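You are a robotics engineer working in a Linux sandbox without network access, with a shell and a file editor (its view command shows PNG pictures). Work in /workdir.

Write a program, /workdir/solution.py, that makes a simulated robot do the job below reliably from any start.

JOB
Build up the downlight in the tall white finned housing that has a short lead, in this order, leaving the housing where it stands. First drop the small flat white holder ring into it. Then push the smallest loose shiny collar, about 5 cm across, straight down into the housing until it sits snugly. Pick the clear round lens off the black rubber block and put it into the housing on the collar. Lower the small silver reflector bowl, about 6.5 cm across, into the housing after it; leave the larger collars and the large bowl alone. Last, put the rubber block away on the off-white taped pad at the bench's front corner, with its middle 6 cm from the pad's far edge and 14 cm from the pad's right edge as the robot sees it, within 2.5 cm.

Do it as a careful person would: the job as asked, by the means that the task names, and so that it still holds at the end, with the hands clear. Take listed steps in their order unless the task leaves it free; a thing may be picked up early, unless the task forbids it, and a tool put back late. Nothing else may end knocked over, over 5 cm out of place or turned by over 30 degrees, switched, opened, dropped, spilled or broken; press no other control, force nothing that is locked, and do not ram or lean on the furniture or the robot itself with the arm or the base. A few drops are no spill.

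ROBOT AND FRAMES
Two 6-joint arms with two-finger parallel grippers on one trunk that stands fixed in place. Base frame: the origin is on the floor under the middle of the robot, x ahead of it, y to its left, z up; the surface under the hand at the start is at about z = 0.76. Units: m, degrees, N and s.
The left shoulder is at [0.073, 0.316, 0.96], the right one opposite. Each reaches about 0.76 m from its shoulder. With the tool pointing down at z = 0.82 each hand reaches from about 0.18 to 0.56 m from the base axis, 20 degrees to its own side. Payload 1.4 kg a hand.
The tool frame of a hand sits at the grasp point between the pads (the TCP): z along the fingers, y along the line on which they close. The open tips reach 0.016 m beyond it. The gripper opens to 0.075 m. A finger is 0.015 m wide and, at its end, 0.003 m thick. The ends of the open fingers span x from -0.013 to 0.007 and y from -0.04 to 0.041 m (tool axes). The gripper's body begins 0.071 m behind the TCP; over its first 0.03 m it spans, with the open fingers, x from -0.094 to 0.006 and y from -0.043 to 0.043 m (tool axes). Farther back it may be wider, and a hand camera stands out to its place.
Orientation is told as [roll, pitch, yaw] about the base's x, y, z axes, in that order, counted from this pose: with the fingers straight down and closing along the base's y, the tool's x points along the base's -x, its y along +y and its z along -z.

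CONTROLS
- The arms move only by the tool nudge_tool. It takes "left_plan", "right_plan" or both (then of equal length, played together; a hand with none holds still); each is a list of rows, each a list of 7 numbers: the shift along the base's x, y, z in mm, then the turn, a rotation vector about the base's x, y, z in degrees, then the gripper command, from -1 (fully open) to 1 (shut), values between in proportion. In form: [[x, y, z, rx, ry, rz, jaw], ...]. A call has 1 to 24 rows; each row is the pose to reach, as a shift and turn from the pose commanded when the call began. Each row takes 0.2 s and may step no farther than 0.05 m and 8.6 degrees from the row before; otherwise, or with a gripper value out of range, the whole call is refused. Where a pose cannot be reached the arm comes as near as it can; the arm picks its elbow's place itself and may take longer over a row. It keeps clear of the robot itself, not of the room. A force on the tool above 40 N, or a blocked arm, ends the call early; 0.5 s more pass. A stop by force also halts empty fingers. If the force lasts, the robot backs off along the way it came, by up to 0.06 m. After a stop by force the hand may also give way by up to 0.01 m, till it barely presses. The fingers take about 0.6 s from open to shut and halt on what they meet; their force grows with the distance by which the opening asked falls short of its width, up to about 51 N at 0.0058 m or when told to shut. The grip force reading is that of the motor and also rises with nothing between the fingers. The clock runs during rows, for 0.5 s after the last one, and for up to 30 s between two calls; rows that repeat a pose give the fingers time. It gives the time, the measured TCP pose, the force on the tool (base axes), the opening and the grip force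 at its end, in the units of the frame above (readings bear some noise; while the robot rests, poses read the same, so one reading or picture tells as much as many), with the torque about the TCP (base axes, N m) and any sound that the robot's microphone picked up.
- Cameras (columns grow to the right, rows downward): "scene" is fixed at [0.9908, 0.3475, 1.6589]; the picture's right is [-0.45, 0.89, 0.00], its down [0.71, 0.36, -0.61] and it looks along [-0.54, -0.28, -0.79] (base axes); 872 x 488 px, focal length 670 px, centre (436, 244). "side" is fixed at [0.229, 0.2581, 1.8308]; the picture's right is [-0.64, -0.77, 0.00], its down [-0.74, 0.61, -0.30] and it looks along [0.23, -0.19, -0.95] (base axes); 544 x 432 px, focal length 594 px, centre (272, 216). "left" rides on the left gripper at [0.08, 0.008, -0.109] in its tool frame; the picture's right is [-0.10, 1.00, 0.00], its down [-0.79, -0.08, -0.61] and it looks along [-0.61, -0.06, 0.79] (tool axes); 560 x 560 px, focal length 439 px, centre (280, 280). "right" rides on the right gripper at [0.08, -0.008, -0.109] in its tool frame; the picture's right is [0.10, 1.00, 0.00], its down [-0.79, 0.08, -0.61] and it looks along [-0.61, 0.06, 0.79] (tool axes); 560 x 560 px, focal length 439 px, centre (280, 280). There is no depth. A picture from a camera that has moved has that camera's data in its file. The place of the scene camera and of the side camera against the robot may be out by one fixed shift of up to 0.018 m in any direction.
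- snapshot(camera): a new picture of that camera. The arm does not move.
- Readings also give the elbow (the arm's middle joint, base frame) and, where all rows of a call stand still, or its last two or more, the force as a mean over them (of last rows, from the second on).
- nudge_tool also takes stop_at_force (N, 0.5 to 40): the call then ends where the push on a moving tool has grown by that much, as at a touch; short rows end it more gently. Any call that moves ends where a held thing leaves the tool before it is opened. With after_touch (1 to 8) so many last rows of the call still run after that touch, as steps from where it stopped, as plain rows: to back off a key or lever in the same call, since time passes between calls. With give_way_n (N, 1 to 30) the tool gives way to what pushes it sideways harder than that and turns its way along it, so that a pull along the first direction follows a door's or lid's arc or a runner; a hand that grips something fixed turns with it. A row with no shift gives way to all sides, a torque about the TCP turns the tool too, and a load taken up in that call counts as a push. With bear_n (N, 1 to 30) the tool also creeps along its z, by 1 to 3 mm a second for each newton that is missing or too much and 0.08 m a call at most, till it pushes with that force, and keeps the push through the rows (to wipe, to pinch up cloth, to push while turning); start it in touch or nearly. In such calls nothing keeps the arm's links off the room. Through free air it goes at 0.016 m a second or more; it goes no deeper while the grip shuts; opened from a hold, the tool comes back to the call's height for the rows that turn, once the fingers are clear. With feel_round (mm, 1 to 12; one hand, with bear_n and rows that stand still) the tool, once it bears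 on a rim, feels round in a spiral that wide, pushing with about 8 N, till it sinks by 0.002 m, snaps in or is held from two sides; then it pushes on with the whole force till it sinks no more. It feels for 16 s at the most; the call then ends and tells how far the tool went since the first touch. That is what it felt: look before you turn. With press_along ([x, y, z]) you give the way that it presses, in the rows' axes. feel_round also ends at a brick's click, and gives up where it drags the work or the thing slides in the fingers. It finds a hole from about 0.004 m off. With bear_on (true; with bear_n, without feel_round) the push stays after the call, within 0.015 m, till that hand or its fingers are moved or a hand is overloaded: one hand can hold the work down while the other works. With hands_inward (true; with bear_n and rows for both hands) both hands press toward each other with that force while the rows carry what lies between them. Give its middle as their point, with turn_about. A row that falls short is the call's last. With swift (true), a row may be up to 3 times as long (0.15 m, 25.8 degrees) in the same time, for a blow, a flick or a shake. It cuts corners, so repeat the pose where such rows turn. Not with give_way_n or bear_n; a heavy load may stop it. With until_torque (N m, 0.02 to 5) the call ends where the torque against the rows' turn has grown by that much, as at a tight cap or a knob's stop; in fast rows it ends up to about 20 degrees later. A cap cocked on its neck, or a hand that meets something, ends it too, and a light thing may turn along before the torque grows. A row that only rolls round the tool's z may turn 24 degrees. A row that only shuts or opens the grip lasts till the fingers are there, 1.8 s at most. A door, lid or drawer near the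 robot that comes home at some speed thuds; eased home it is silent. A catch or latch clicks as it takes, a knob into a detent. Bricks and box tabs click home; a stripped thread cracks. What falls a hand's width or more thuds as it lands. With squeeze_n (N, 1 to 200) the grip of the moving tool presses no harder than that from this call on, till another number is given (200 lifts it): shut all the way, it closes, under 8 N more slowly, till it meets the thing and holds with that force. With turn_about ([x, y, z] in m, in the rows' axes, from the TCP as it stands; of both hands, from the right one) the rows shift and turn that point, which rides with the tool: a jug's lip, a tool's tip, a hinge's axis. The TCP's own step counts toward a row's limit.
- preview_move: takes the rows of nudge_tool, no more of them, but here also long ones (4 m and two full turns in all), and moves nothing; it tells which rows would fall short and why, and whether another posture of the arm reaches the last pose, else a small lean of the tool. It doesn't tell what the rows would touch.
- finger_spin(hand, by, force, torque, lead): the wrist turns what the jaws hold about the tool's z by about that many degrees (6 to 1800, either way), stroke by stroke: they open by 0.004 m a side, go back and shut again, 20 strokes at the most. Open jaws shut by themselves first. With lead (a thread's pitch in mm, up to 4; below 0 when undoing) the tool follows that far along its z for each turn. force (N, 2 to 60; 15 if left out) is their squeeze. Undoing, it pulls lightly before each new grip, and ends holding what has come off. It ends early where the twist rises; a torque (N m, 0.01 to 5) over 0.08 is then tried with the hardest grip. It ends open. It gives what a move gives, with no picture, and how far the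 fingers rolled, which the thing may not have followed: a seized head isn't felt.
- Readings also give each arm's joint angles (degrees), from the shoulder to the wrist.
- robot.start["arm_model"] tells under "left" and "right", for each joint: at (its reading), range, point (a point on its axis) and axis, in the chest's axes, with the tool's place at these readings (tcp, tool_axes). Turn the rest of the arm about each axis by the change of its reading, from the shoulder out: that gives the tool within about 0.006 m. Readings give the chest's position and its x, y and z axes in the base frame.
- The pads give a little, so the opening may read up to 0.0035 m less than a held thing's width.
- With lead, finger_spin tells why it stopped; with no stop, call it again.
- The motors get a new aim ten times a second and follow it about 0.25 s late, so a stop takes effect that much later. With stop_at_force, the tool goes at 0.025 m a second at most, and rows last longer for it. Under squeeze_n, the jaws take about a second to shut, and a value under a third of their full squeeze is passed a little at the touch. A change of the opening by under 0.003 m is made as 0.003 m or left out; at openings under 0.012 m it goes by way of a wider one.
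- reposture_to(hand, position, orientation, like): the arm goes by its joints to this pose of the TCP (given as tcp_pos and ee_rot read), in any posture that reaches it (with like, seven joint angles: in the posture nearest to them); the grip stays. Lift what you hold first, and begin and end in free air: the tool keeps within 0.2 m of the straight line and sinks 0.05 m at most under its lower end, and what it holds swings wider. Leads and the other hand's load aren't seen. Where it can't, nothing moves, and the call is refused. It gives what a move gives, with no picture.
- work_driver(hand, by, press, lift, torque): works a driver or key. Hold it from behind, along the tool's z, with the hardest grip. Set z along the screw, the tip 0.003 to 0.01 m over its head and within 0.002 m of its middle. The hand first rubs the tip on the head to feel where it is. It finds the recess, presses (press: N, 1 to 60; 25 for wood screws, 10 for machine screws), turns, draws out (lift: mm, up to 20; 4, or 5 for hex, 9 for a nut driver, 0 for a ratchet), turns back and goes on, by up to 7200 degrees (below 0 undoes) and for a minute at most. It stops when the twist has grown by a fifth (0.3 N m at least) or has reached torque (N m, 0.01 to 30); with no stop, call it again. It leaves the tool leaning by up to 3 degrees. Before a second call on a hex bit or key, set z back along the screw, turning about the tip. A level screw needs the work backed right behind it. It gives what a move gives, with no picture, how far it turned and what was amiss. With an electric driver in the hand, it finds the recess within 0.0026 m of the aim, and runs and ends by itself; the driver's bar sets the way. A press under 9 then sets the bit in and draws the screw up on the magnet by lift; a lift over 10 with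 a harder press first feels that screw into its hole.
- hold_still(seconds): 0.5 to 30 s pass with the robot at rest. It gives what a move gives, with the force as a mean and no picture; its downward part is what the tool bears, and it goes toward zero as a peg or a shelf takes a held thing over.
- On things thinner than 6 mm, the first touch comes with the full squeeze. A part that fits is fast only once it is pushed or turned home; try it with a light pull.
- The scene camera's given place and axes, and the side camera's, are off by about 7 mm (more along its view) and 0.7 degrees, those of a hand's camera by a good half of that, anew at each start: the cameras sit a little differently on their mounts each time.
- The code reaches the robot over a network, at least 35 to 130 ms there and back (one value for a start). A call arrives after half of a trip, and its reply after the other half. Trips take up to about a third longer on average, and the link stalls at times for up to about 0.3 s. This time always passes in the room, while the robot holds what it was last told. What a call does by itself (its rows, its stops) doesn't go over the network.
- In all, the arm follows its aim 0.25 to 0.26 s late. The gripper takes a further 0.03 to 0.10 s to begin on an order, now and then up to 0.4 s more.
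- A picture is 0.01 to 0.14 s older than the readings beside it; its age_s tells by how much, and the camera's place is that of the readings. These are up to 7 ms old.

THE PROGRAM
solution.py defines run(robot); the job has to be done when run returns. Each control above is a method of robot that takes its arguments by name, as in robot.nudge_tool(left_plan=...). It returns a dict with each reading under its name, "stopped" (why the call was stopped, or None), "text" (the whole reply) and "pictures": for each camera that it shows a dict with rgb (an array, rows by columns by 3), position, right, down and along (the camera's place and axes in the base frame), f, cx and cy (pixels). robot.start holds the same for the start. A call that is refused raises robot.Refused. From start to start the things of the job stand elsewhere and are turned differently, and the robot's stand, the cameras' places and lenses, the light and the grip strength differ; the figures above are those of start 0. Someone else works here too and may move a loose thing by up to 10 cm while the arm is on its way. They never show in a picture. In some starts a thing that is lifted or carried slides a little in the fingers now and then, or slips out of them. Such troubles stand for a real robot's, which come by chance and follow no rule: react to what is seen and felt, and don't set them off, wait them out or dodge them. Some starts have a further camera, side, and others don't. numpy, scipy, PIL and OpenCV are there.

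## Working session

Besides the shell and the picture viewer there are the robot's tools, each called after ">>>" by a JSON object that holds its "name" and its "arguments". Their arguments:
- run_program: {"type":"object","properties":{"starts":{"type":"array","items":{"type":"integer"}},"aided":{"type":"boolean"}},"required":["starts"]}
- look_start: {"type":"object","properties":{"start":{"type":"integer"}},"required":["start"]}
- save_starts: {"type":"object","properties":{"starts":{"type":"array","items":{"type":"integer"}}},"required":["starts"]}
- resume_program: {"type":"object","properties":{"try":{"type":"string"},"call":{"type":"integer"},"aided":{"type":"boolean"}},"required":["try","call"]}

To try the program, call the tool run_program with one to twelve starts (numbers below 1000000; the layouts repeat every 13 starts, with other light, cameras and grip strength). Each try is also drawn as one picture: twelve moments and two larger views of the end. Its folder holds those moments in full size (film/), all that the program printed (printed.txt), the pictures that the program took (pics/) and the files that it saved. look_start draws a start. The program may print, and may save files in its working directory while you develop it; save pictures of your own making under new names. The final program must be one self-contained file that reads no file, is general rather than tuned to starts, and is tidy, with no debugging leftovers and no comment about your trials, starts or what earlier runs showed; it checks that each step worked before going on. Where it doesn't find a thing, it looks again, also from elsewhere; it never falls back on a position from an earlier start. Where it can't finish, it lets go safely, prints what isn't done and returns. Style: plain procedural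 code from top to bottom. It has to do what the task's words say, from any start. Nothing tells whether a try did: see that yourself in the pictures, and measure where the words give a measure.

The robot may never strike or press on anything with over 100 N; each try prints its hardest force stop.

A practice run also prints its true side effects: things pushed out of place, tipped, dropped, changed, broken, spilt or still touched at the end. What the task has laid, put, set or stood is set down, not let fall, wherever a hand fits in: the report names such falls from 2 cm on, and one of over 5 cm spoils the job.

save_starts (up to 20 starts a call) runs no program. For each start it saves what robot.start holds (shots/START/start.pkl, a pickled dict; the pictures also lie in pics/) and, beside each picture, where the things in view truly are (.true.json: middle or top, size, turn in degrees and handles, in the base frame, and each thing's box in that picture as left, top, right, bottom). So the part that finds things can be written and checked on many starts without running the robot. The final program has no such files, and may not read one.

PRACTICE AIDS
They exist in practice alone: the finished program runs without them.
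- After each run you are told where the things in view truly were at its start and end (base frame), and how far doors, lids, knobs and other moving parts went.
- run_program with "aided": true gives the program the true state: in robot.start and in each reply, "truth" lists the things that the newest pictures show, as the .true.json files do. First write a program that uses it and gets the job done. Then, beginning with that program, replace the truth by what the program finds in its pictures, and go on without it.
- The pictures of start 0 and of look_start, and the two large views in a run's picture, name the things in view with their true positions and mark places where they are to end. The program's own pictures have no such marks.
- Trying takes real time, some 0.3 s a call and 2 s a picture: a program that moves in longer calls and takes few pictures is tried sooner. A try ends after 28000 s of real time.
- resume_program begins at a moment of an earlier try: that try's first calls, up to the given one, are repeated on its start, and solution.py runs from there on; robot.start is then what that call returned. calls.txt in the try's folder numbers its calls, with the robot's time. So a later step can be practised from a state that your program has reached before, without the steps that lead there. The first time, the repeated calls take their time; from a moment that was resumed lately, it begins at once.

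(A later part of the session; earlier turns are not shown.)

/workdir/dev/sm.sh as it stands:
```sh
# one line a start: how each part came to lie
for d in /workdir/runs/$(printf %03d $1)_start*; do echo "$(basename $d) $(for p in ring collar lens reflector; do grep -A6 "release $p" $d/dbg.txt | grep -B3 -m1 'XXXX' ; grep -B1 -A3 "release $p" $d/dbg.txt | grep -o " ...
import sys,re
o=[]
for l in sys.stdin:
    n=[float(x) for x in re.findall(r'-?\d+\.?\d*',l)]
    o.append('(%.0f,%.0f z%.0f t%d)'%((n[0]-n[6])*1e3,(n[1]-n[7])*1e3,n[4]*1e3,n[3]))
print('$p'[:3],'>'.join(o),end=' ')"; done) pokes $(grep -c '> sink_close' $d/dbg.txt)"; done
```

>>> {"name": "run_program", "arguments": {"starts": [15,16,17,18,20,22,24,26], "aided": true}}

```text
start 15: the program ran to its end; ended at 181 s after 223 calls; force stops 0; side effects: none; picture: runs/035_start15/film.png
truly, at the start (base frame, m): holder ring middle [0.56, 0.179, 0.762], turned 91.0 degrees; downlight housing middle [0.489, 0.065, 0.794], turned -85.0 degrees; reflector collar middle [0.36, 0.04, 0.774], turned -90.0 degrees; first housing mouth top [0.489, 0.065, 0.775], turned -77.0 degrees; lens middle [0.34, 0.14, 0.785], turned -90.0 degrees; reflector middle [0.38, 0.24, 0.776], turned -90.0 degrees; rubber block middle [0.34, 0.14, 0.772], turned -90.0 degrees; taped work pad top [0.334, -0.182, 0.762], turned -90.0 degrees; right torque collar middle [0.325, -0.305, 0.971], turned to 60.0 degrees (shut 0.0, open 200.0); electric screwdriver middle [0.326, -0.305, 1.085], turned -60.0 degrees; right driver bit middle [0.324, -0.305, 0.917], turned to -0.0 degrees (shut 0.0, open 360.0); right start lever middle [0.338, -0.326, 1.057], turned to -0.0 degrees (shut 0.0, open 4.0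); tissue paper middle [0.264, -0.215, 0.762], its own corners [[0.224, -0.196, 0.762], [0.245, -0.255, 0.762], [0.303, -0.233, 0.762], [0.282, -0.175, 0.762]], 100% lying open; lead connector middle [0.403, 0.077, 0.763], turned -115.0 degrees; tissue paper middle [0.31, 0.356, 0.762], its own corners [[0.301, 0.353, 0.764], [0.306, 0.347, 0.76], [0.319, 0.358, 0.76], [0.313, 0.365, 0.76]], 100% lying open; downlight lead middle [0.439, 0.063, 0.764]
truly, at the end (base frame, m): downlight housing middle [0.489, 0.065, 0.794], turned -85.0 degrees; reflector collar middle [0.489, 0.066, 0.79], turned -75.0 degrees; first housing mouth top [0.489, 0.065, 0.775], turned -77.0 degrees; lens middle [0.488, 0.066, 0.806], turned -115.0 degrees; reflector middle [0.488, 0.068, 0.802], turned -108.0 degrees; rubber block middle [0.405, -0.199, 0.774], turned -144.0 degrees; taped work pad top [0.334, -0.182, 0.762], turned -90.0 degrees; electric screwdriver middle [0.326, -0.305, 1.085], turned -60.0 degrees; right start lever middle [0.338, -0.326, 1.057], turned to -0.0 degrees (shut 0.0, open 4.0); right torque collar middle [0.325, -0.305, 0.971], turned to 60.0 degrees (shut 0.0, open 200.0); right driver bit middle [0.324, -0.305, 0.917], turned to -0.0 degrees (shut 0.0, open 360.0); tissue paper middle [0.264, -0.215, 0.762], its own corners [[0.224, -0.196, 0.762], [0.245, -0.255, 0.762], [0.303, -0.233, 0.762], [0.282, -0.175, 0.762]], 100% lying open; tissue paper middle [0.31, 0.356, 0.762], its own corners [[0.301, 0.353, 0.764], [0.306, 0.347, 0.76], [0.319, 0.358, 0.76], [0.313, 0.365, 0.76]], 100% lying open; small downlight housing middle [0.491, -0.169, 0.783], turned -90.0 degrees; tape roll middle [0.449, -0.369, 0.786], turned -90.0 degrees
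truly, parts that move: right torque collar turns from 0 (shut) to 200 (open) degrees: 60 at the start, 60 to 60 on the way, 60 at the end; right driver bit turns from 0 (shut) to 360 (open) degrees: -0 at the start, -0 to -0 on the way, -0 at the end; right start lever turns from 0 (shut) to 4 (open) degrees: -0 at the start, -0 to -0 on the way, -0 at the end
done
calls 223 pics 72 real 243 s cpu 15

start 16: the program ran to its end; ended at 96 s after 107 calls; force stops 0; side effects: none; picture: runs/035_start16/film.png
truly, at the start (base frame, m): holder ring middle [0.587, 0.343, 0.762], turned 147.0 degrees; downlight housing middle [0.467, 0.103, 0.794], turned -89.0 degrees; reflector collar middle [0.36, 0.04, 0.774], turned -90.0 degrees; first housing mouth top [0.467, 0.103, 0.775], turned -81.0 degrees; lens middle [0.34, 0.14, 0.785], turned -90.0 degrees; reflector middle [0.38, 0.24, 0.776], turned -90.0 degrees; rubber block middle [0.34, 0.14, 0.772], turned -90.0 degrees; taped work pad top [0.334, -0.182, 0.762], turned -90.0 degrees; right torque collar middle [0.325, -0.305, 0.971], turned to 60.0 degrees (shut 0.0, open 200.0); electric screwdriver middle [0.326, -0.305, 1.085], turned -60.0 degrees; right driver bit middle [0.324, -0.305, 0.917], turned to -0.0 degrees (shut 0.0, open 360.0); right start lever middle [0.338, -0.326, 1.057], turned to -0.0 degrees (shut 0.0, open 4.0); tissue paper middle [0.264, -0.215, 0.762], its own corners [[0.224, -0.196, 0.762], [0.245, -0.255, 0.762], [0.303, -0.233, 0.762], [0.282, -0.175, 0.762]], 100% lying open; tissue paper middle [0.31, 0.356, 0.762], its own corners [[0.301, 0.353, 0.764], [0.306, 0.347, 0.76], [0.319, 0.358, 0.76], [0.313, 0.365, 0.76]], 100% lying open; lead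 connector middle [0.382, 0.12, 0.763], turned -119.0 degrees; downlight lead middle [0.418, 0.104, 0.764]
truly, at the end (base frame, m): holder ring middle [0.587, 0.343, 0.762], turned 147.0 degrees; downlight housing middle [0.467, 0.103, 0.794], turned -89.0 degrees; reflector collar middle [0.36, 0.04, 0.774], turned -90.0 degrees; first housing mouth top [0.467, 0.103, 0.775], turned -81.0 degrees; lens middle [0.34, 0.14, 0.785], turned -90.0 degrees; reflector middle [0.38, 0.24, 0.776], turned -90.0 degrees; rubber block middle [0.34, 0.14, 0.772], turned -90.0 degrees; taped work pad top [0.334, -0.182, 0.762], turned -90.0 degrees; large reflector collar middle [0.512, 0.583, 0.78], turned -28.0 degrees; large reflector collar middle [0.538, 0.672, 0.78], turned -42.0 degrees; electric screwdriver middle [0.326, -0.305, 1.085], turned -60.0 degrees; large reflector collar middle [0.368, 0.702, 0.78], turned -22.0 degrees; right start lever middle [0.338, -0.326, 1.057], turned to -0.0 degrees (shut 0.0, open 4.0); right torque collar middle [0.325, -0.305, 0.971], turned to 60.0 degrees (shut 0.0, open 200.0); large reflector bowl middle [0.432, 0.778, 0.782], turned -42.0 degrees; right driver bit middle [0.324, -0.305, 0.917], turned to -0.0 degrees (shut 0.0, open 360.0)
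truly, parts that move: right torque collar turns from 0 (shut) to 200 (open) degrees: 60 at the start, 60 to 60 on the way, 60 at the end; right driver bit turns from 0 (shut) to 360 (open) degrees: -0 at the start, -0 to -0 on the way, -0 at the end; right start lever turns from 0 (shut) to 4 (open) degrees: -0 at the start, -0 to -0 on the way, -0 at the end
not done: ring, collar, lens, reflector, block
calls 107 pics 48 real 130 s cpu 27

start 17: the program ran to its end; ended at 257 s after 301 calls; force stops 0; side effects: none; picture: runs/035_start17/film.png
truly, at the start (base frame, m): holder ring middle [0.552, 0.354, 0.762], turned -3.0 degrees; downlight housing middle [0.626, 0.158, 0.794], turned -125.0 degrees; reflector collar middle [0.41, 0.04, 0.774], turned -90.0 degrees; first housing mouth top [0.626, 0.158, 0.775], turned -117.0 degrees; lens middle [0.39, 0.14, 0.785], turned -90.0 degrees; reflector middle [0.43, 0.24, 0.776], turned -90.0 degrees; rubber block middle [0.39, 0.14, 0.772], turned -90.0 degrees; taped work pad top [0.384, -0.182, 0.762], turned -90.0 degrees; right torque collar middle [0.375, -0.305, 0.971], turned to 60.0 degrees (shut 0.0, open 200.0); electric screwdriver middle [0.376, -0.305, 1.085], turned -60.0 degrees; right driver bit middle [0.374, -0.305, 0.917], turned to -0.0 degrees (shut 0.0, open 360.0); right start lever middle [0.388, -0.326, 1.057], turned to -0.0 degrees (shut 0.0, open 4.0); tissue paper middle [0.314, -0.215, 0.762], its own corners [[0.274, -0.196, 0.762], [0.295, -0.255, 0.762], [0.353, -0.233, 0.762], [0.332, -0.175, 0.762]], 100% lying open; tissue paper middle [0.36, 0.356, 0.762], its own corners [[0.351, 0.353, 0.764], [0.356, 0.347, 0.76], [0.369, 0.358, 0.76],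 [0.363, 0.365, 0.76]], 100% lying open; large reflector collar middle [0.418, 0.702, 0.78], turned -22.0 degrees; small downlight housing middle [0.541, -0.169, 0.783], turned -90.0 degrees
truly, at the end (base frame, m): holder ring middle [0.63, 0.156, 0.778], turned -29.0 degrees; downlight housing middle [0.626, 0.158, 0.794], turned -125.0 degrees; reflector collar middle [0.632, 0.155, 0.79], turned -71.0 degrees; first housing mouth top [0.626, 0.158, 0.775], turned -117.0 degrees; lens middle [0.611, 0.158, 0.796], turned -102.0 degrees; reflector middle [0.43, 0.24, 0.776], turned -90.0 degrees; rubber block middle [0.39, 0.14, 0.772], turned -90.0 degrees; taped work pad top [0.384, -0.182, 0.762], turned -90.0 degrees; electric screwdriver middle [0.376, -0.305, 1.085], turned -60.0 degrees; right start lever middle [0.388, -0.326, 1.057], turned to -0.0 degrees (shut 0.0, open 4.0); right torque collar middle [0.375, -0.305, 0.971], turned to 60.0 degrees (shut 0.0, open 200.0); right driver bit middle [0.374, -0.305, 0.917], turned to -0.0 degrees (shut 0.0, open 360.0); tissue paper middle [0.36, 0.356, 0.762], its own corners [[0.351, 0.353, 0.764], [0.356, 0.347, 0.76], [0.369, 0.358, 0.76], [0.363, 0.365, 0.76]], 100% lying open; tissue paper middle [0.314, -0.215, 0.762], its own corners [[0.274, -0.196, 0.762], [0.295, -0.255, 0.762], [0.353, -0.233, 0.762], [0.332, -0.175, 0.762]], 100% lying open; lead connector middle [0.568, 0.223, 0.763], turned -155.0 degrees
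truly, parts that move: right torque collar turns from 0 (shut) to 200 (open) degrees: 60 at the start, 60 to 60 on the way, 60 at the end; right driver bit turns from 0 (shut) to 360 (open) degrees: -0 at the start, -0 to -0 on the way, -0 at the end; right start lever turns from 0 (shut) to 4 (open) degrees: -0 at the start, -0 to -0 on the way, -0 at the end
ring: the ring is not to be seen under the hand
not done: lens, reflector, block
calls 301 pics 107 real 334 s cpu 30

start 18: the program ran to its end; ended at 259 s after 320 calls; force stops 0; side effects: none; picture: runs/035_start18/film.png
truly, at the start (base frame, m): holder ring middle [0.516, 0.435, 0.762], turned -82.0 degrees; downlight housing middle [0.598, 0.131, 0.794], turned -64.0 degrees; reflector collar middle [0.41, 0.09, 0.774], turned -90.0 degrees; first housing mouth top [0.598, 0.131, 0.775], turned -56.0 degrees; lens middle [0.39, 0.19, 0.785], turned -90.0 degrees; reflector middle [0.43, 0.29, 0.776], turned -90.0 degrees; rubber block middle [0.39, 0.19, 0.772], turned -90.0 degrees; taped work pad top [0.384, -0.132, 0.762], turned -90.0 degrees; right driver bit middle [0.375, -0.255, 0.917], turned to -0.0 degrees (shut 0.0, open 360.0); right torque collar middle [0.375, -0.255, 0.971], turned to 60.0 degrees (shut 0.0, open 200.0); tape roll middle [0.499, -0.318, 0.786], turned -90.0 degrees; LED test bulb middle [0.417, -0.451, 0.69], turned 0.0 degrees; right start lever middle [0.388, -0.276, 1.057], turned to -0.0 degrees (shut 0.0, open 4.0); rail light plug middle [0.554, -0.461, 0.701], turned 180.0 degrees; electric screwdriver middle [0.376, -0.255, 1.085], turned -60.0 degrees; tissue paper middle [0.314, -0.165, 0.762], its own corners [[0.274, -0.146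, 0.762], [0.295, -0.205, 0.762], [0.353, -0.183, 0.762], [0.332, -0.125, 0.762]], 100% lying open
truly, at the end (base frame, m): holder ring middle [0.597, 0.13, 0.778], turned -74.0 degrees; downlight housing middle [0.596, 0.131, 0.794], turned -64.0 degrees; reflector collar middle [0.596, 0.13, 0.79], turned -75.0 degrees; first housing mouth top [0.596, 0.131, 0.775], turned -56.0 degrees; lens middle [0.593, 0.129, 0.805], turned -105.0 degrees; reflector middle [0.597, 0.13, 0.812], turned -106.0 degrees; rubber block middle [0.458, -0.145, 0.774], turned -137.0 degrees; taped work pad top [0.384, -0.132, 0.762], turned -90.0 degrees; right driver bit middle [0.375, -0.255, 0.917], turned to -0.0 degrees (shut 0.0, open 360.0); right torque collar middle [0.375, -0.255, 0.971], turned to 60.0 degrees (shut 0.0, open 200.0); tape roll middle [0.499, -0.318, 0.786], turned -90.0 degrees; LED test bulb middle [0.417, -0.451, 0.69], turned 0.0 degrees; right start lever middle [0.388, -0.276, 1.057], turned to -0.0 degrees (shut 0.0, open 4.0); rail light plug middle [0.554, -0.461, 0.701], turned 180.0 degrees; electric screwdriver middle [0.376, -0.255, 1.085], turned -60.0 degrees; tissue paper middle [0.314, -0.165, 0.762], its own corners [[0.274, -0.146, 0.762], [0.295, -0.205, 0.762], [0.353, -0.183, 0.762], [0.332, -0.125, 0.762]], 100% lying open
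truly, parts that move: right driver bit turns from 0 (shut) to 360 (open) degrees: -0 at the start, -0 to -0 on the way, -0 at the end; right torque collar turns from 0 (shut) to 200 (open) degrees: 60 at the start, 60 to 60 on the way, 60 at the end; right start lever turns from 0 (shut) to 4 (open) degrees: -0 at the start, -0 to -0 on the way, -0 at the end
ring: stopped (left hand): the held thing left the tool; the commanded pose is now the mea
reflector: the reflector is not to be seen under the hand
done
calls 320 pics 99 real 354 s cpu 20

start 20: the program ran to its end; ended at 232 s after 283 calls; force stops 0; side effects: none; picture: runs/035_start20/film.png
truly, at the start (base frame, m): holder ring middle [0.6, 0.202, 0.762], turned -92.0 degrees; downlight housing middle [0.597, 0.033, 0.794], turned 115.0 degrees; reflector collar middle [0.41, -0.01, 0.774], turned -90.0 degrees; first housing mouth top [0.597, 0.033, 0.775], turned 123.0 degrees; lens middle [0.39, 0.09, 0.785], turned -90.0 degrees; reflector middle [0.43, 0.19, 0.776], turned -90.0 degrees; rubber block middle [0.39, 0.09, 0.772], turned -90.0 degrees; taped work pad top [0.384, -0.232, 0.762], turned -90.0 degrees; right torque collar middle [0.375, -0.355, 0.971], turned to 60.0 degrees (shut 0.0, open 200.0); tissue paper middle [0.36, 0.306, 0.762], its own corners [[0.351, 0.303, 0.764], [0.356, 0.297, 0.76], [0.369, 0.308, 0.76], [0.363, 0.315, 0.76]], 100% lying open; electric screwdriver middle [0.376, -0.355, 1.085], turned -60.0 degrees; right driver bit middle [0.374, -0.355, 0.917], turned to -0.0 degrees (shut 0.0, open 360.0); tissue paper middle [0.314, -0.265, 0.762], its own corners [[0.274, -0.246, 0.762], [0.295, -0.305, 0.762], [0.353, -0.283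, 0.762], [0.332, -0.225, 0.762]], 100% lying open; right start lever middle [0.388, -0.376, 1.057], turned to -0.0 degrees (shut 0.0, open 4.0); small downlight housing middle [0.541, -0.219, 0.783], turned -90.0 degrees; screw middle [0.578, -0.137, 0.762], turned -64.0 degrees
truly, at the end (base frame, m): holder ring middle [0.598, 0.033, 0.778], turned -87.0 degrees; downlight housing middle [0.597, 0.033, 0.794], turned 115.0 degrees; reflector collar middle [0.6, 0.032, 0.79], turned -71.0 degrees; first housing mouth top [0.597, 0.033, 0.775], turned 123.0 degrees; lens middle [0.581, 0.032, 0.798], turned -114.0 degrees; reflector middle [0.43, 0.19, 0.776], turned -90.0 degrees; rubber block middle [0.39, 0.09, 0.772], turned -90.0 degrees; taped work pad top [0.384, -0.232, 0.762], turned -90.0 degrees; large reflector collar middle [0.418, 0.652, 0.78], turned -22.0 degrees; large reflector bowl middle [0.482, 0.728, 0.782], turned -42.0 degrees; electric screwdriver middle [0.376, -0.355, 1.085], turned -60.0 degrees; large reflector collar middle [0.562, 0.533, 0.78], turned -28.0 degrees; large reflector collar middle [0.588, 0.622, 0.78], turned -42.0 degrees; right torque collar middle [0.375, -0.355, 0.971], turned to 60.0 degrees (shut 0.0, open 200.0); right start lever middle [0.388, -0.376, 1.057], turned to -0.0 degrees (shut 0.0, open 4.0); right driver bit middle [0.374, -0.355, 0.917], turned to -0.0 degrees (shut 0.0, open 360.0)
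truly, parts that move: right torque collar turns from 0 (shut) to 200 (open) degrees: 60 at the start, 60 to 60 on the way, 60 at the end; right driver bit turns from 0 (shut) to 360 (open) degrees: -0 at the start, -0 to -0 on the way, -0 at the end; right start lever turns from 0 (shut) to 4 (open) degrees: -0 at the start, -0 to -0 on the way, -0 at the end; first housing right screw turns from 1800 (shut) to 0 (open) degrees: -0 at the start, -0 to -0 on the way, -0 at the end
not done: lens, reflector, block
calls 283 pics 105 real 311 s cpu 28

start 22: the program ran to its end; ended at 335 s after 385 calls; force stops 0; side effects: none; picture: runs/035_start22/film.png
truly, at the start (base frame, m): holder ring middle [0.62, 0.364, 0.762], turned 21.0 degrees; downlight housing middle [0.62, 0.203, 0.794], turned -34.0 degrees; reflector collar middle [0.41, 0.09, 0.774], turned -90.0 degrees; first housing mouth top [0.62, 0.203, 0.775], turned -26.0 degrees; reflector middle [0.43, 0.29, 0.776], turned -90.0 degrees; rubber block middle [0.39, 0.19, 0.772], turned -90.0 degrees; taped work pad top [0.384, -0.132, 0.762], turned -90.0 degrees; right driver bit middle [0.375, -0.255, 0.917], turned to -0.0 degrees (shut 0.0, open 360.0); right torque collar middle [0.375, -0.255, 0.971], turned to 60.0 degrees (shut 0.0, open 200.0); tape roll middle [0.499, -0.318, 0.786], turned -90.0 degrees; LED test bulb middle [0.417, -0.451, 0.69], turned 0.0 degrees; right start lever middle [0.388, -0.276, 1.057], turned to -0.0 degrees (shut 0.0, open 4.0); rail light plug middle [0.554, -0.461, 0.701], turned 180.0 degrees; electric screwdriver middle [0.376, -0.255, 1.085], turned -60.0 degrees; tissue paper middle [0.314, -0.165, 0.762], its own corners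 [[0.274, -0.146, 0.762], [0.295, -0.205, 0.762], [0.353, -0.183, 0.762], [0.332, -0.125, 0.762]], 100% lying open; test lamp switch middle [0.61, -0.469, 0.703], turned to -11.0 degrees (shut -11.0, open 11.0)
truly, at the end (base frame, m): holder ring middle [0.618, 0.202, 0.778], turned 87.0 degrees; downlight housing middle [0.62, 0.203, 0.794], turned -35.0 degrees; reflector collar middle [0.617, 0.203, 0.79], turned -71.0 degrees; first housing mouth top [0.62, 0.203, 0.775], turned -27.0 degrees; lens middle [0.616, 0.203, 0.805], turned -99.0 degrees; reflector middle [0.62, 0.204, 0.812], turned -98.0 degrees; rubber block middle [0.461, -0.134, 0.774], turned -137.0 degrees; taped work pad top [0.384, -0.132, 0.762], turned -90.0 degrees; right driver bit middle [0.375, -0.255, 0.917], turned to -0.0 degrees (shut 0.0, open 360.0); right torque collar middle [0.375, -0.255, 0.971], turned to 60.0 degrees (shut 0.0, open 200.0); tape roll middle [0.499, -0.318, 0.786], turned -90.0 degrees; LED test bulb middle [0.417, -0.451, 0.69], turned 0.0 degrees; right start lever middle [0.388, -0.276, 1.057], turned to -0.0 degrees (shut 0.0, open 4.0); rail light plug middle [0.554, -0.461, 0.701], turned 180.0 degrees; electric screwdriver middle [0.376, -0.255, 1.085], turned -60.0 degrees; tissue paper middle [0.314, -0.165, 0.762], its own corners [[0.274, -0.146, 0.762], [0.295, -0.205, 0.762], [0.353, -0.183, 0.762], [0.332, -0.125, 0.762]], 100% lying open
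truly, parts that move: right driver bit turns from 0 (shut) to 360 (open) degrees: -0 at the start, -0 to -0 on the way, -0 at the end; right torque collar turns from 0 (shut) to 200 (open) degrees: 60 at the start, 60 to 60 on the way, 60 at the end; right start lever turns from 0 (shut) to 4 (open) degrees: -0 at the start, -0 to -0 on the way, -0 at the end; test lamp switch turns from -11 (shut) to 11 (open) degrees: -11 at the start, -11 to -11 on the way, -11 at the end; first housing left screw turns from 1800 (shut) to 0 (open) degrees: -0 at the start, -0 to -0 on the way, -0 at the end
ring: stopped (left hand): the held thing left the tool; the commanded pose is now the mea
ring: the ring is not to be seen under the hand
ring: the ring is not to be seen under the hand
ring: the ring is not to be seen under the hand
ring: the ring is not to be seen under the hand
reflector: the reflector would not line up with the housing
done
calls 385 pics 122 real 418 s cpu 29

start 24: the program ran to its end; ended at 284 s after 361 calls; force stops 0; side effects: none; picture: runs/035_start24/film.png
truly, at the start (base frame, m): holder ring middle [0.493, 0.3, 0.762], turned -178.0 degrees; downlight housing middle [0.543, 0.145, 0.794], turned 35.0 degrees; reflector collar middle [0.36, 0.04, 0.774], turned -90.0 degrees; first housing mouth top [0.543, 0.145, 0.775], turned 43.0 degrees; lens middle [0.34, 0.14, 0.785], turned -90.0 degrees; reflector middle [0.38, 0.24, 0.776], turned -90.0 degrees; rubber block middle [0.34, 0.14, 0.772], turned -90.0 degrees; taped work pad top [0.334, -0.182, 0.762], turned -90.0 degrees; right driver bit middle [0.325, -0.305, 0.917], turned to -0.0 degrees (shut 0.0, open 360.0); tape roll middle [0.449, -0.368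, 0.786], turned -90.0 degrees; right torque collar middle [0.325, -0.305, 0.971], turned to 60.0 degrees (shut 0.0, open 200.0); right start lever middle [0.338, -0.326, 1.057], turned to -0.0 degrees (shut 0.0, open 4.0); LED test bulb middle [0.367, -0.501, 0.69], turned 0.0 degrees; rail light plug middle [0.504, -0.511, 0.701], turned 180.0 degrees; electric screwdriver middle [0.326, -0.305, 1.085], turned -60.0 degrees; tissue paper middle [0.264, -0.215, 0.762], its own corners [[0.224, -0.196, 0.762], [0.245, -0.255, 0.762], [0.303, -0.233, 0.762], [0.282, -0.175, 0.762]], 100% lying open
truly, at the end (base frame, m): downlight housing middle [0.542, 0.145, 0.794], turned 35.0 degrees; reflector collar middle [0.543, 0.146, 0.79], turned -59.0 degrees; first housing mouth top [0.542, 0.145, 0.775], turned 43.0 degrees; lens middle [0.543, 0.145, 0.805], turned -107.0 degrees; reflector middle [0.544, 0.147, 0.803], turned -92.0 degrees; rubber block middle [0.404, -0.195, 0.774], turned -145.0 degrees; taped work pad top [0.334, -0.182, 0.762], turned -90.0 degrees; right driver bit middle [0.325, -0.305, 0.917], turned to -0.0 degrees (shut 0.0, open 360.0); tape roll middle [0.449, -0.368, 0.786], turned -90.0 degrees; right torque collar middle [0.325, -0.305, 0.971], turned to 60.0 degrees (shut 0.0, open 200.0); right start lever middle [0.338, -0.326, 1.057], turned to -0.0 degrees (shut 0.0, open 4.0); LED test bulb middle [0.367, -0.501, 0.69], turned 0.0 degrees; rail light plug middle [0.504, -0.511, 0.701], turned 180.0 degrees; electric screwdriver middle [0.326, -0.305, 1.085], turned -60.0 degrees; tissue paper middle [0.264, -0.215, 0.762], its own corners [[0.224, -0.196, 0.762], [0.245, -0.255, 0.762], [0.303, -0.233, 0.762], [0.282, -0.175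, 0.762]], 100% lying open; test lamp switch middle [0.56, -0.519, 0.703], turned to -11.0 degrees (shut -11.0, open 11.0)
truly, parts that move: right driver bit turns from 0 (shut) to 360 (open) degrees: -0 at the start, -0 to -0 on the way, -0 at the end; right torque collar turns from 0 (shut) to 200 (open) degrees: 60 at the start, 60 to 60 on the way, 60 at the end; right start lever turns from 0 (shut) to 4 (open) degrees: -0 at the start, -0 to -0 on the way, -0 at the end; test lamp switch turns from -11 (shut) to 11 (open) degrees: -11 at the start, -11 to -11 on the way, -11 at the end; right direction switch slides from 0 (shut) to 10 (open) mm: -0 at the start, -0 to -0 on the way, -0 at the end
done
calls 361 pics 128 real 382 s cpu 34

start 26: the program ran to its end; ended at 255 s after 292 calls; force stops 0; side effects: none; picture: runs/035_start26/film.png
truly, at the start (base frame, m): holder ring middle [0.568, 0.358, 0.762], turned 149.0 degrees; downlight housing middle [0.655, 0.204, 0.794], turned -23.0 degrees; reflector collar middle [0.46, 0.14, 0.774], turned -90.0 degrees; first housing mouth top [0.655, 0.204, 0.775], turned -15.0 degrees; lens middle [0.44, 0.24, 0.785], turned -90.0 degrees; reflector middle [0.48, 0.34, 0.776], turned -90.0 degrees; rubber block middle [0.44, 0.24, 0.772], turned -90.0 degrees; taped work pad top [0.434, -0.082, 0.762], turned -90.0 degrees; right driver bit middle [0.425, -0.205, 0.917], turned to -0.0 degrees (shut 0.0, open 360.0); right torque collar middle [0.425, -0.205, 0.971], turned to 60.0 degrees (shut 0.0, open 200.0); tape roll middle [0.549, -0.268, 0.786], turned -90.0 degrees; right start lever middle [0.438, -0.226, 1.057], turned to -0.0 degrees (shut 0.0, open 4.0);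 tissue paper middle [0.364, -0.115, 0.762], its own corners [[0.324, -0.096, 0.762], [0.345, -0.155, 0.762], [0.403, -0.133, 0.762], [0.382, -0.075, 0.762]], 100% lying open; LED test bulb middle [0.467, -0.401, 0.69], turned 0.0 degrees; electric screwdriver middle [0.426, -0.205, 1.085], turned -60.0 degrees; rail light plug middle [0.604, -0.411, 0.701], turned 180.0 degrees
truly, at the end (base frame, m): downlight housing middle [0.653, 0.205, 0.794], turned -24.0 degrees; reflector collar middle [0.652, 0.206, 0.79], turned -77.0 degrees; first housing mouth top [0.653, 0.205, 0.775], turned -16.0 degrees; lens middle [0.65, 0.207, 0.805], turned -100.0 degrees; reflector middle [0.653, 0.205, 0.812], turned -104.0 degrees; rubber block middle [0.507, -0.098, 0.774], turned -133.0 degrees; taped work pad top [0.434, -0.082, 0.762], turned -90.0 degrees; right driver bit middle [0.425, -0.205, 0.917], turned to -0.0 degrees (shut 0.0, open 360.0); right torque collar middle [0.425, -0.205, 0.971], turned to 60.0 degrees (shut 0.0, open 200.0); tape roll middle [0.549, -0.268, 0.786], turned -90.0 degrees; right start lever middle [0.438, -0.226, 1.057], turned to -0.0 degrees (shut 0.0, open 4.0); tissue paper middle [0.364, -0.115, 0.762], its own corners [[0.324, -0.096, 0.762], [0.345, -0.155, 0.762], [0.403, -0.133, 0.762], [0.382, -0.075, 0.762]], 100% lying open; LED test bulb middle [0.467, -0.401, 0.69], turned 0.0 degrees; electric screwdriver middle [0.426, -0.205, 1.085], turned -60.0 degrees; rail light plug middle [0.604, -0.411, 0.701], turned 180.0 degrees; small downlight housing middle [0.591, -0.069, 0.783], turned -90.0 degrees
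truly, parts that move: right driver bit turns from 0 (shut) to 360 (open) degrees: -0 at the start, -0 to -0 on the way, -0 at the end; right torque collar turns from 0 (shut) to 200 (open) degrees: 60 at the start, 60 to 60 on the way, 60 at the end; right start lever turns from 0 (shut) to 4 (open) degrees: -0 at the start, -0 to -0 on the way, -0 at the end; first housing left screw turns from 1800 (shut) to 0 (open) degrees: -0 at the start, -0 to -0 on the way, -0 at the end
reflector: the reflector is not to be seen under the hand
reflector: the fingers missed the reflector
done
calls 292 pics 96 real 343 s cpu 18
```

```bash
cd /workdir; ls dev; wc -l dev/p?.py; sh dev/sm.sh 35 2>&1 | cut -c1-220
```

```text
an4.py
an4b.py
an4c.py
an5.py
an6.py
ba.py
base.py
cal.py
core.py
core_old.py
cs.sh
data.py
dbg.py
e1.py
e10.py
e11.py
e12.py
e13.py
e2.py
e3.py
e4.py
e5.py
e6.py
e7.py
e8.py
e9.py
ed.py
fing.py
full.py
hooks.py
kin.py
lg.py
meas.py
mk.sh
p1.py
p1_v3.py
p1_v4.py
p2.py
p2_v2.py
p2_v3.py
p2_v4.py
p3.py
p3_v1.py
p3_v2.py
p3_v3.py
p3_v4.py
p4.py
p4_v1.py
p4_v2.py
p4_v3.py
p4_v4.py
pairs.py
rect.py
rz.py
show.py
sm.sh
t1.py
t10.py
t11.py
t12.py
t13.py
t2.py
t3.py
t4.py
t5.py
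t6.py
t7.py
t8.py
t9.py
tips.py
tr.sh
tri.py
view.py
vis.py
x1.py
x2.py
x3.py
x4.py
x5.py
x6.py
x7.py
x8.py
x9.py
xr.py
  137 dev/p1.py
  197 dev/p2.py
  294 dev/p3.py
  484 dev/p4.py
 1112 total
035_start15 rin (-1,1 z803 t2)>(-1,0 z776 t0) col (-1,1 z804 t3)>(1,1 z776 t0) len (0,2 z809 t2)>(0,2 z804 t0) ref (1,1 z797 t4)>(-1,3 z774 t15)  pokes 2
035_start16 rin  col  len  ref   pokes 0
035_start17 rin (1,-1 z802 t3)>(1,-1 z776 t0) col (2,-2 z808 t2)>(4,-4 z776 t0) len (1,-1 z812 t1)>(-15,0 z778 t38) ref   pokes 0
035_start18 rin (0,0 z799 t6)>(1,-1 z776 t0) col (0,-1 z806 t3)>(0,-1 z776 t0) len (-2,-1 z809 t2)>(-3,-2 z804 t0) ref (0,0 z794 t3)>(1,0 z793 t3)  pokes 7
035_start20 rin (1,-1 z808 t2)>(0,0 z776 t0) col (2,-1 z810 t1)>(1,-2 z776 t0) len (-1,-1 z812 t0)>(-16,-1 z778 t38) ref   pokes 0
035_start22 rin (0,0 z813 t2)>(0,-1 z776 t0) col (-1,0 z810 t1)>(-3,0 z776 t0) len (-4,0 z811 t1)>(-4,0 z804 t0) ref (0,1 z797 t2)>(0,1 z794 t2)  pokes 3
035_start24 rin (-1,0 z802 t5)>(-1,0 z776 t0) col (1,0 z807 t1)>(1,2 z776 t0) len (-1,2 z806 t1)>(-1,2 z804 t0) ref (0,1 z796 t2)>(2,2 z777 t12)  pokes 2
035_start26 rin (0,0 z803 t2)>(0,0 z776 t0) col (0,1 z810 t1)>(-1,1 z776 t0) len (-2,2 z810 t1)>(-2,2 z804 t0) ref (-1,0 z796 t1)>(0,0 z795 t1)  pokes 4
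```

```bash
cd /workdir; cat dev/p1.py dev/p2.py
```

```text
"""Builds up the downlight (ring, collar, lens, reflector) and puts the rubber block away on the pad.

The fixed cameras propose where things are; the hand's camera confirms and measures them by fitting their outlines.
A thing's place is the middle of its top. The hand's place is the point between the ends of its fingers.
"""
from contextlib import suppress

import cv2
import numpy as np
from scipy.ndimage import map_coordinates, maximum_filter
from scipy.spatial.transform import Rotation

BENCH = 0.76
TRAVEL = BENCH + 0.115
UP = np.array([0.0, 0.0, 1.0])
FLAT = np.array([1.0, 1.0, 0.0])

# The arm. A rotation is counted from "fingers down, closing along y", like the robot's own readings.
TOOL_DOWN = np.diag([-1.0, 1.0, -1.0])
JOINTS = [0, 1, 3, 4, 5, 6]
TIP = np.array([-0.005, 0.0, -0.016])
FULL_GAP = 0.075
# For each joint: degrees by which it trails its aim, degrees lost when a short move reverses, and N m per degree.
LAG = np.array([0.24, 0.9, 0.33, 0.38, 0.42, 0.28])
PLAY = np.array([0.0, 0.0, 0.0, 0.2, 0.65, 0.0])
STIFFNESS = np.array([1.4, 1.4, 1.4, 0.175, 0.175, 0.175])
REACH = 0.665
# Sections through a finger, in tool axes: z, x of its sloping edge, thickness.
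FINGER = np.array([(0.016, 0.001, 0.0025), (-0.006, -0.021, 0.007), (-0.024, -0.039, 0.015), (-0.052, -0.075, 0.029)])

# The things. circles: radius, height from the top, and whether the picture gets lighter outward (1), darker (-1) or either (0).
# solid: heights and radii of a body that hides parts of the circles.
# looks: weighted cues for the coarse search, each on a band of some radius, height and width.
# grip: depth of the fingertips under the top, opening to go in with, opening to ask for, opening when it holds.
# squeeze: the limit on the grip's force. loosen: the opening that lets it go inside the housing.
# seat: how far under the housing's rim the top of the part comes to lie.
THINGS = {
    "housing": dict(
        height=0.067, radius=0.047, circles=[(0.0461, 0.0, -1), (0.0359, 0.0, 1)],
        looks=[("edge", 0.0461, 0.0, 0.0012, -0.6), ("edge", 0.0359, 0.0, 0.0012, 0.6)]),
    "ring": dict(
        height=0.003, radius=0.019, circles=[(0.019, 0.0, -1), (0.0088, 0.0, 1)],
        looks=[("edge", 0.019, 0.0, 0.0009, -0.65), ("edge", 0.0088, 0.0, 0.0009, 0.4), ("busy", 0.03, 0.0, 0.003, -0.4)],
        grip=(0.0045, 0.052, 0.0, 0.0365), squeeze=15, loosen=0.041, seat=0.049),
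    "collar": dict(
        height=0.028, radius=0.0265, circles=[(0.0249, -0.0134, 1), (0.0077, 0.0, 0)],
        solid=[(-0.0134, 0.019), (0.0, 0.0105)],
        looks=[("edge", 0.0245, -0.0134, 0.0009, 0.3), ("edge", 0.0077, 0.0, 0.0009, 0.3),
               ("edge", 0.0275, -0.0134, 0.0009, -0.18), ("busy", 0.016, -0.0134, 0.005, 0.68),
               ("busy", 0.038, -0.0134, 0.003, -0.36)],
        grip=(0.019, 0.066, 0.0, 0.051), squeeze=15, loosen=0.0552, seat=0.024),
    "lens": dict(
        height=0.003, radius=0.0225, circles=[(0.0212, 0.0, 1), (0.0224, -0.0004, -1), (0.0224, -0.0019, -1)],
        solid=[(-0.0004, 0.0222)],
        looks=[("edge", 0.0228, 0.0, 0.0009, -1.15), ("busy", 0.008, 0.0, 0.005, -0.25), ("busy", 0.034, 0.0, 0.003, -0.14)],
        grip=(0.004, 0.058, 0.0, 0.0435), squeeze=15, loosen=0.0475, seat=0.021),
    "reflector": dict(
        height=0.025, radius=0.035, circles=[(0.0322, -0.0219, 1), (0.0343, -0.0223, -1), (0.0213, 0.0, 0), (0.0235, 0.0, 0)],
        solid=[(-0.02, 0.0305), (-0.01, 0.0285), (0.0, 0.0225)],
        looks=[("edge", 0.0345, -0.0221, 0.0009, -0.26), ("edge", 0.0213, 0.0, 0.0009, 0.6),
               ("edge", 0.031, -0.0221, 0.0009, 0.48), ("busy", 0.046, -0.0221, 0.003, -0.14)],
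        grip=(0.009, 0.02, 0.041, 0.0328), squeeze=200, loosen=0.02, seat=0.007),
    "block": dict(
        height=0.024, radius=0.034,
        looks=[("dark", 0.008, -0.012, 0.007, 1.3), ("dark", 0.056, -0.012, 0.005, -1.3),
               ("busy", 0.06, -0.012, 0.005, -0.7)],
        grip=(0.013, 0.06, 0.0, 0.029), squeeze=15),
}
PARTS = ["ring", "collar", "lens", "reflector"]
BLOCK = np.array([0.06, 0.03, 0.024])
MOUTH = 0.0358
PAD = np.array([0.26, 0.31])
PAD_TOP = BENCH + 0.002
FROM_PAD_EDGES = np.array([-0.06, 0.14, 0.0])

TRIES = 8
# How far outward of the measured middle each further try at the mouth aims.
AIMS = (0.0, 0.0, 0.0015, -0.0015, 0.0, 0.003, -0.003, 0.0015, -0.0015)
PUSHES = (5, 11, 17)
WORK_AREA = np.array([0.17, -0.42]), np.array([0.8, 0.7])
# Where the hand looks next when a thing isn't found: bearing from its shoulder toward the other arm, and distance.
OUTLOOKS = [None, (-15, 0.5), (15, 0.55), (35, 0.55), (30, 0.38), (-5, 0.38), (-40, 0.45), (0, 0.66), (25, 0.66)]


# ---------------------------------------------------------------- geometry

def turn(vector):
    return cv2.Rodrigues(np.radians(np.array(vector, float)))[0]


def turn_between(a, b):
    return Rotation.from_matrix(b @ a.T).as_rotvec(degrees=True)


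def turn_onto(a, b):
    """The shortest turn from one direction to another."""
    axis = np.cross(a, b)
    return axis / (np.linalg.norm(axis) + 1e-12) * np.degrees(np.arctan2(np.linalg.norm(axis), a @ b))


def attitude(yaw, tilt):
    """The hand turned by yaw, its fingers pointing outward by tilt."""
    return turn([0, 0, yaw]) @ turn([0, -tilt, 0])


def level_distance(a, b):
    return float(np.hypot(a[0] - b[0], a[1] - b[1]))


def clipped(vector, length):
    return vector * min(1.0, length / (np.linalg.norm(vector) + 1e-9))


def ring_of(count):
    angles = np.arange(count) * 2 * np.pi / count
    return np.stack([np.cos(angles), np.sin(angles), 0 * angles], 1)


def box(*sides):
    return np.stack(np.meshgrid(*sides), -1).reshape(-1, 3)


def finger_corners(sections, gap, side):
    return np.array([(x, side * (gap / 2 + y), z) for z, sloping, thick in sections
                     for x in (sloping, 0.007) for y in (0, thick)])


def hand_points(gap, rotation):
    """Points on the fingers, the gripper's body and the camera, measured from the fingertips."""
    depths = np.arange(0.016, -0.052, -0.001)
    sections = np.stack([np.interp(-depths, -FINGER[:, 0], column) for column in FINGER.T], 1)
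    body = box(np.linspace(-0.094, 0.01, 6), np.linspace(-0.075, 0.075, 9), [-0.068])
    camera = box(np.linspace(0.055, 0.11, 4), np.linspace(-0.035, 0.035, 5), [-0.093, -0.125])
    points = np.vstack([finger_corners(sections, gap, -1), finger_corners(sections, gap, 1), body, camera])
    return (points @ TOOL_DOWN - TIP) @ rotation.T


# ---------------------------------------------------------------- the arms

def new_arm(robot, side):
    """lean: how the hand truly stands against its reading. mount: where its camera truly sits."""
    arm = dict(robot=robot, side=side, model=robot.start["arm_model"][side], reply=robot.start,
               chest=np.array(robot.start["chest position"]), lean=np.eye(3), mount=np.zeros(3), calibrated=False,
               lag=np.array([LAG, LAG]), way=np.zeros(6), load=None)
    view, (position, rotation) = as_view(robot.start["pictures"][side]), read_pose(arm)
    arm.update(shoulder=arm["chest"] + arm["model"]["point"][0], aim=joint_angles(arm),
               camera=(view["axes"] @ (position - view["position"]), view["axes"] @ rotation))
    return arm


def reading(arm, name):
    return np.array(arm["reply"][arm["side"] + "_" + name], float)


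def read_pose(arm):
    return reading(arm, "tcp_pos"), Rotation.from_euler("xyz", reading(arm, "ee_rot"), degrees=True).as_matrix()


def tip_pose(arm):
    position, rotation = read_pose(arm)
    rotation = arm["lean"] @ rotation
    return position + rotation @ TIP, rotation


def bearing(arm, point):
    return np.degrees(np.arctan2(point[1] - arm["shoulder"][1], point[0] - arm["shoulder"][0]))


def forward(arm, angles):
    """The TCP's position and rotation at these joint angles, and the Jacobian."""
    model = arm["model"]
    rotation, shift, axes, points = np.eye(3), arm["chest"], [], []
    for angle, j in zip(angles, JOINTS):
        axis, point = np.array(model["axis"][j]) / np.linalg.norm(model["axis"][j]), np.array(model["point"][j])
        axes.append(rotation @ axis)
        points.append(rotation @ point + shift)
        rotation = rotation @ turn(axis * (angle - model["at"][j]))
        shift = points[-1] - rotation @ point
    position = rotation @ model["tcp"] + shift
    jacobian = np.vstack([np.cross(axes, position - np.array(points)).T, np.array(axes).T])
    return position, rotation @ np.array(model["tool_axes"]).T @ TOOL_DOWN, jacobian


def inverse(arm, tip, rotation):
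    """The joint angles that come nearest to a pose of the fingertips, and whether they reach it."""
    position, rotation = tip - rotation @ TIP, arm["lean"].T @ rotation
    limits = np.array(arm["model"]["range"])[JOINTS] + [2.0, -2.0]
    limits[2, 0] = 24.0
    angles = np.array([bearing(arm, tip) * (1 if arm["side"] == "right" else -1), 40, 70, 50, 90, 0])
    for _ in range(30):
        at, facing, jacobian = forward(arm, angles)
        error = np.r_[position - at, 0.05 * np.radians(turn_between(facing, rotation))]
        jacobian[3:] *= 0.05
        free = np.ones(6, bool)
        for _ in range(2):
            step = np.zeros(6)
            step[free] = np.degrees(np.linalg.lstsq(jacobian[:, free], error, rcond=1e-4)[0])
            free &= ~((angles <= limits[:, 0]) & (step < 0) | (angles >= limits[:, 1]) & (step > 0))
        if np.abs(step).max() < 0.002:
            break
        angles = np.clip(angles + step * min(1.0, 25 / np.abs(step).max()), *limits.T)
    return angles, np.linalg.norm(error) < 5e-5


def joint_angles(arm):
    """The joint readings, refined by the finer reading of the pose."""
    rounded = reading(arm, "joint angles")[JOINTS]
    at, facing, jacobian = forward(arm, rounded)
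    position, rotation = read_pose(arm)
    error = np.r_[(position - at) / 1e-4, np.radians(turn_between(facing, rotation)) / 6e-4]
    jacobian = np.radians(jacobian) / np.repeat([1e-4, 6e-4], 3)[:, None]
    return rounded + np.linalg.solve(jacobian.T @ jacobian + np.eye(6) / 0.04 ** 2, jacobian.T @ error)


def drive(arm, aim):
    """Sets the joints' aims. A move that is stopped, by a knock or by a thing slipping out, raises RuntimeError."""
    position, rotation, _ = forward(arm, aim)
    arm["reply"] = arm["robot"].reposture_to(
        hand=arm["side"], position=position.tolist(), like=np.insert(aim, 2, 0.0).tolist(),
        orientation=Rotation.from_matrix(rotation).as_euler("xyz", degrees=True).tolist())
    arm["aim"] = joint_angles(arm) if arm["reply"]["stopped"] else aim
    if arm["reply"]["stopped"]:
        raise RuntimeError(arm["reply"]["stopped"])


def shift_joints(arm, change, fine=False):
    """Turns the joints, aiming each beyond its goal by the lag that its friction has shown so far.

    In a fine move the wrist's joints, which follow closely, just have their aims shifted.
    """
    angles = joint_angles(arm)
    way = np.sign(change) * (np.abs(change) > 0.03)
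    entry = (way > 0).astype(int), np.arange(6)
    scale = np.array([1, level_distance(forward(arm, angles + change)[0], arm["shoulder"]) / 0.5, 1, 1, 1, 1])
    aim = np.where(fine & (PLAY > 0), arm["aim"] + change + PLAY * (way - arm["way"]) / 2,
                   angles + change + way * arm["lag"][entry] * scale)
    drive(arm, np.where(way == 0, arm["aim"], aim))
    shown = (arm["aim"] - joint_angles(arm)) * way / scale
    moved = ((joint_angles(arm) - angles) * way > 0.3) & (shown < LAG + 0.55)
    arm["lag"][entry] += 0.25 * moved * (np.maximum(shown, 0) - arm["lag"][entry])
    arm["way"] = np.where(way == 0, arm["way"], way)


def move(arm, tip, rotation):
    shift_joints(arm, inverse(arm, tip, rotation)[0] - joint_angles(arm))


def relax(arm):
    """Takes off any push by aiming the joints at where they are."""
    drive(arm, joint_angles(arm))
    arm["way"] = np.zeros(6)


def levers(arm):
    """How far the fingertips go for a radian of each joint."""
    position, _, jacobian = forward(arm, joint_angles(arm))
    return jacobian[:3] + np.cross(jacobian[3:].T, tip_pose(arm)[0] - position).T


def trim(arm, miss):
    """A short move by the wrist alone. The shoulder joins in only where the height is to change."""
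    lever, joints, change = levers(arm), [3, 4, 1] if miss[2] else [3, 4], np.zeros(6)
    change[joints] = np.linalg.solve(lever[:len(joints), joints], miss[:len(joints)])
    change *= np.abs(change) * np.linalg.norm(lever, axis=0) > 0.0004
    shift_joints(arm, np.degrees(change), fine=True)


def settle(arm, tip, within, tries=4):
    """Trims the fingertips' place. Returns how far they stay above it, as they do when something bears them."""
    for _ in range(tries):
        miss = tip - tip_pose(arm)[0]
        miss[2] *= abs(miss[2]) > 0.002
        if np.linalg.norm(miss) < within:
            break
        trim(arm, miss)
    return tip_pose(arm)[0][2] - tip[2]


def push_down(arm, force):
    """Aims the soft joints so that their torques add up to a push straight down at the fingertips."""
    torques = -force * levers(arm)[2]
    drive(arm, joint_angles(arm) + torques / STIFFNESS + np.sign(torques) * np.minimum(LAG, np.abs(torques)))


def rise(arm, height=TRAVEL):
    tip, rotation = tip_pose(arm)
    if tip[2] < height - 0.008:
        move(arm, tip * FLAT + height * UP, rotation)


def travel(arm, tip, rotation):
    """Goes to a pose by way of a height that clears everything on the bench."""
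    rise(arm)
    start, facing = tip_pose(arm)
    end, swing = tip * FLAT + max(tip[2], TRAVEL) * UP, turn_between(facing, rotation)
    legs = int(max(np.linalg.norm(end - start) / (0.08 if arm["load"] else 0.16), np.linalg.norm(swing) / 60)) + 1
    for share in np.arange(1, legs) / legs:
        angles, reached = inverse(arm, start + share * (end - start), turn(share * swing) @ facing)
        if reached or arm["load"]:
            with suppress(arm["robot"].Refused):
                shift_joints(arm, angles - joint_angles(arm))
    move(arm, end, rotation)
    if tip[2] < TRAVEL:
        move(arm, tip, rotation)


def rest(arm, shoulder):
    """Folds the arm up over its shoulder, clear of the work and of the cameras' view of it."""
    rise(arm, TRAVEL + 0.03)
    drive(arm, np.array([shoulder, -28, 100, 85, 90, 0]))


def set_gap(arm, gap, **options):
    jaw = float(np.clip(1 - 2 * gap / FULL_GAP, -1, 1))
    arm["reply"] = arm["robot"].nudge_tool(**{arm["side"] + "_plan": [[0] * 6 + [jaw]] * 4}, **options)


def least_tilt(arm, point, least=23):
    """How far the fingers must point outward to work at a point. At 23 degrees their wedge stands symmetric."""
    yaw = bearing(arm, point)
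    beyond = point + turn([0, 0, yaw]) @ [0.004, 0, 0.04]
    return next((tilt for tilt in range(least, 48, 2) if inverse(arm, beyond, attitude(yaw, tilt))[1]), 48)


def look_at(arm, point, into=False):
    """Brings a point into the hand camera's view; into rolls the camera round to look straight down a bore."""
    roll, sight = (108, [0.001, 0.067, -0.073]) if into else (0, [0.03, 0.0, -0.15])
    for tilt in range(12 if into else 0, 50, 3):
        rotation = attitude(bearing(arm, point), tilt) @ turn([0, 0, roll])
        if inverse(arm, point - rotation @ sight, rotation)[1]:
            break
    travel(arm, point - rotation @ sight, rotation)
```

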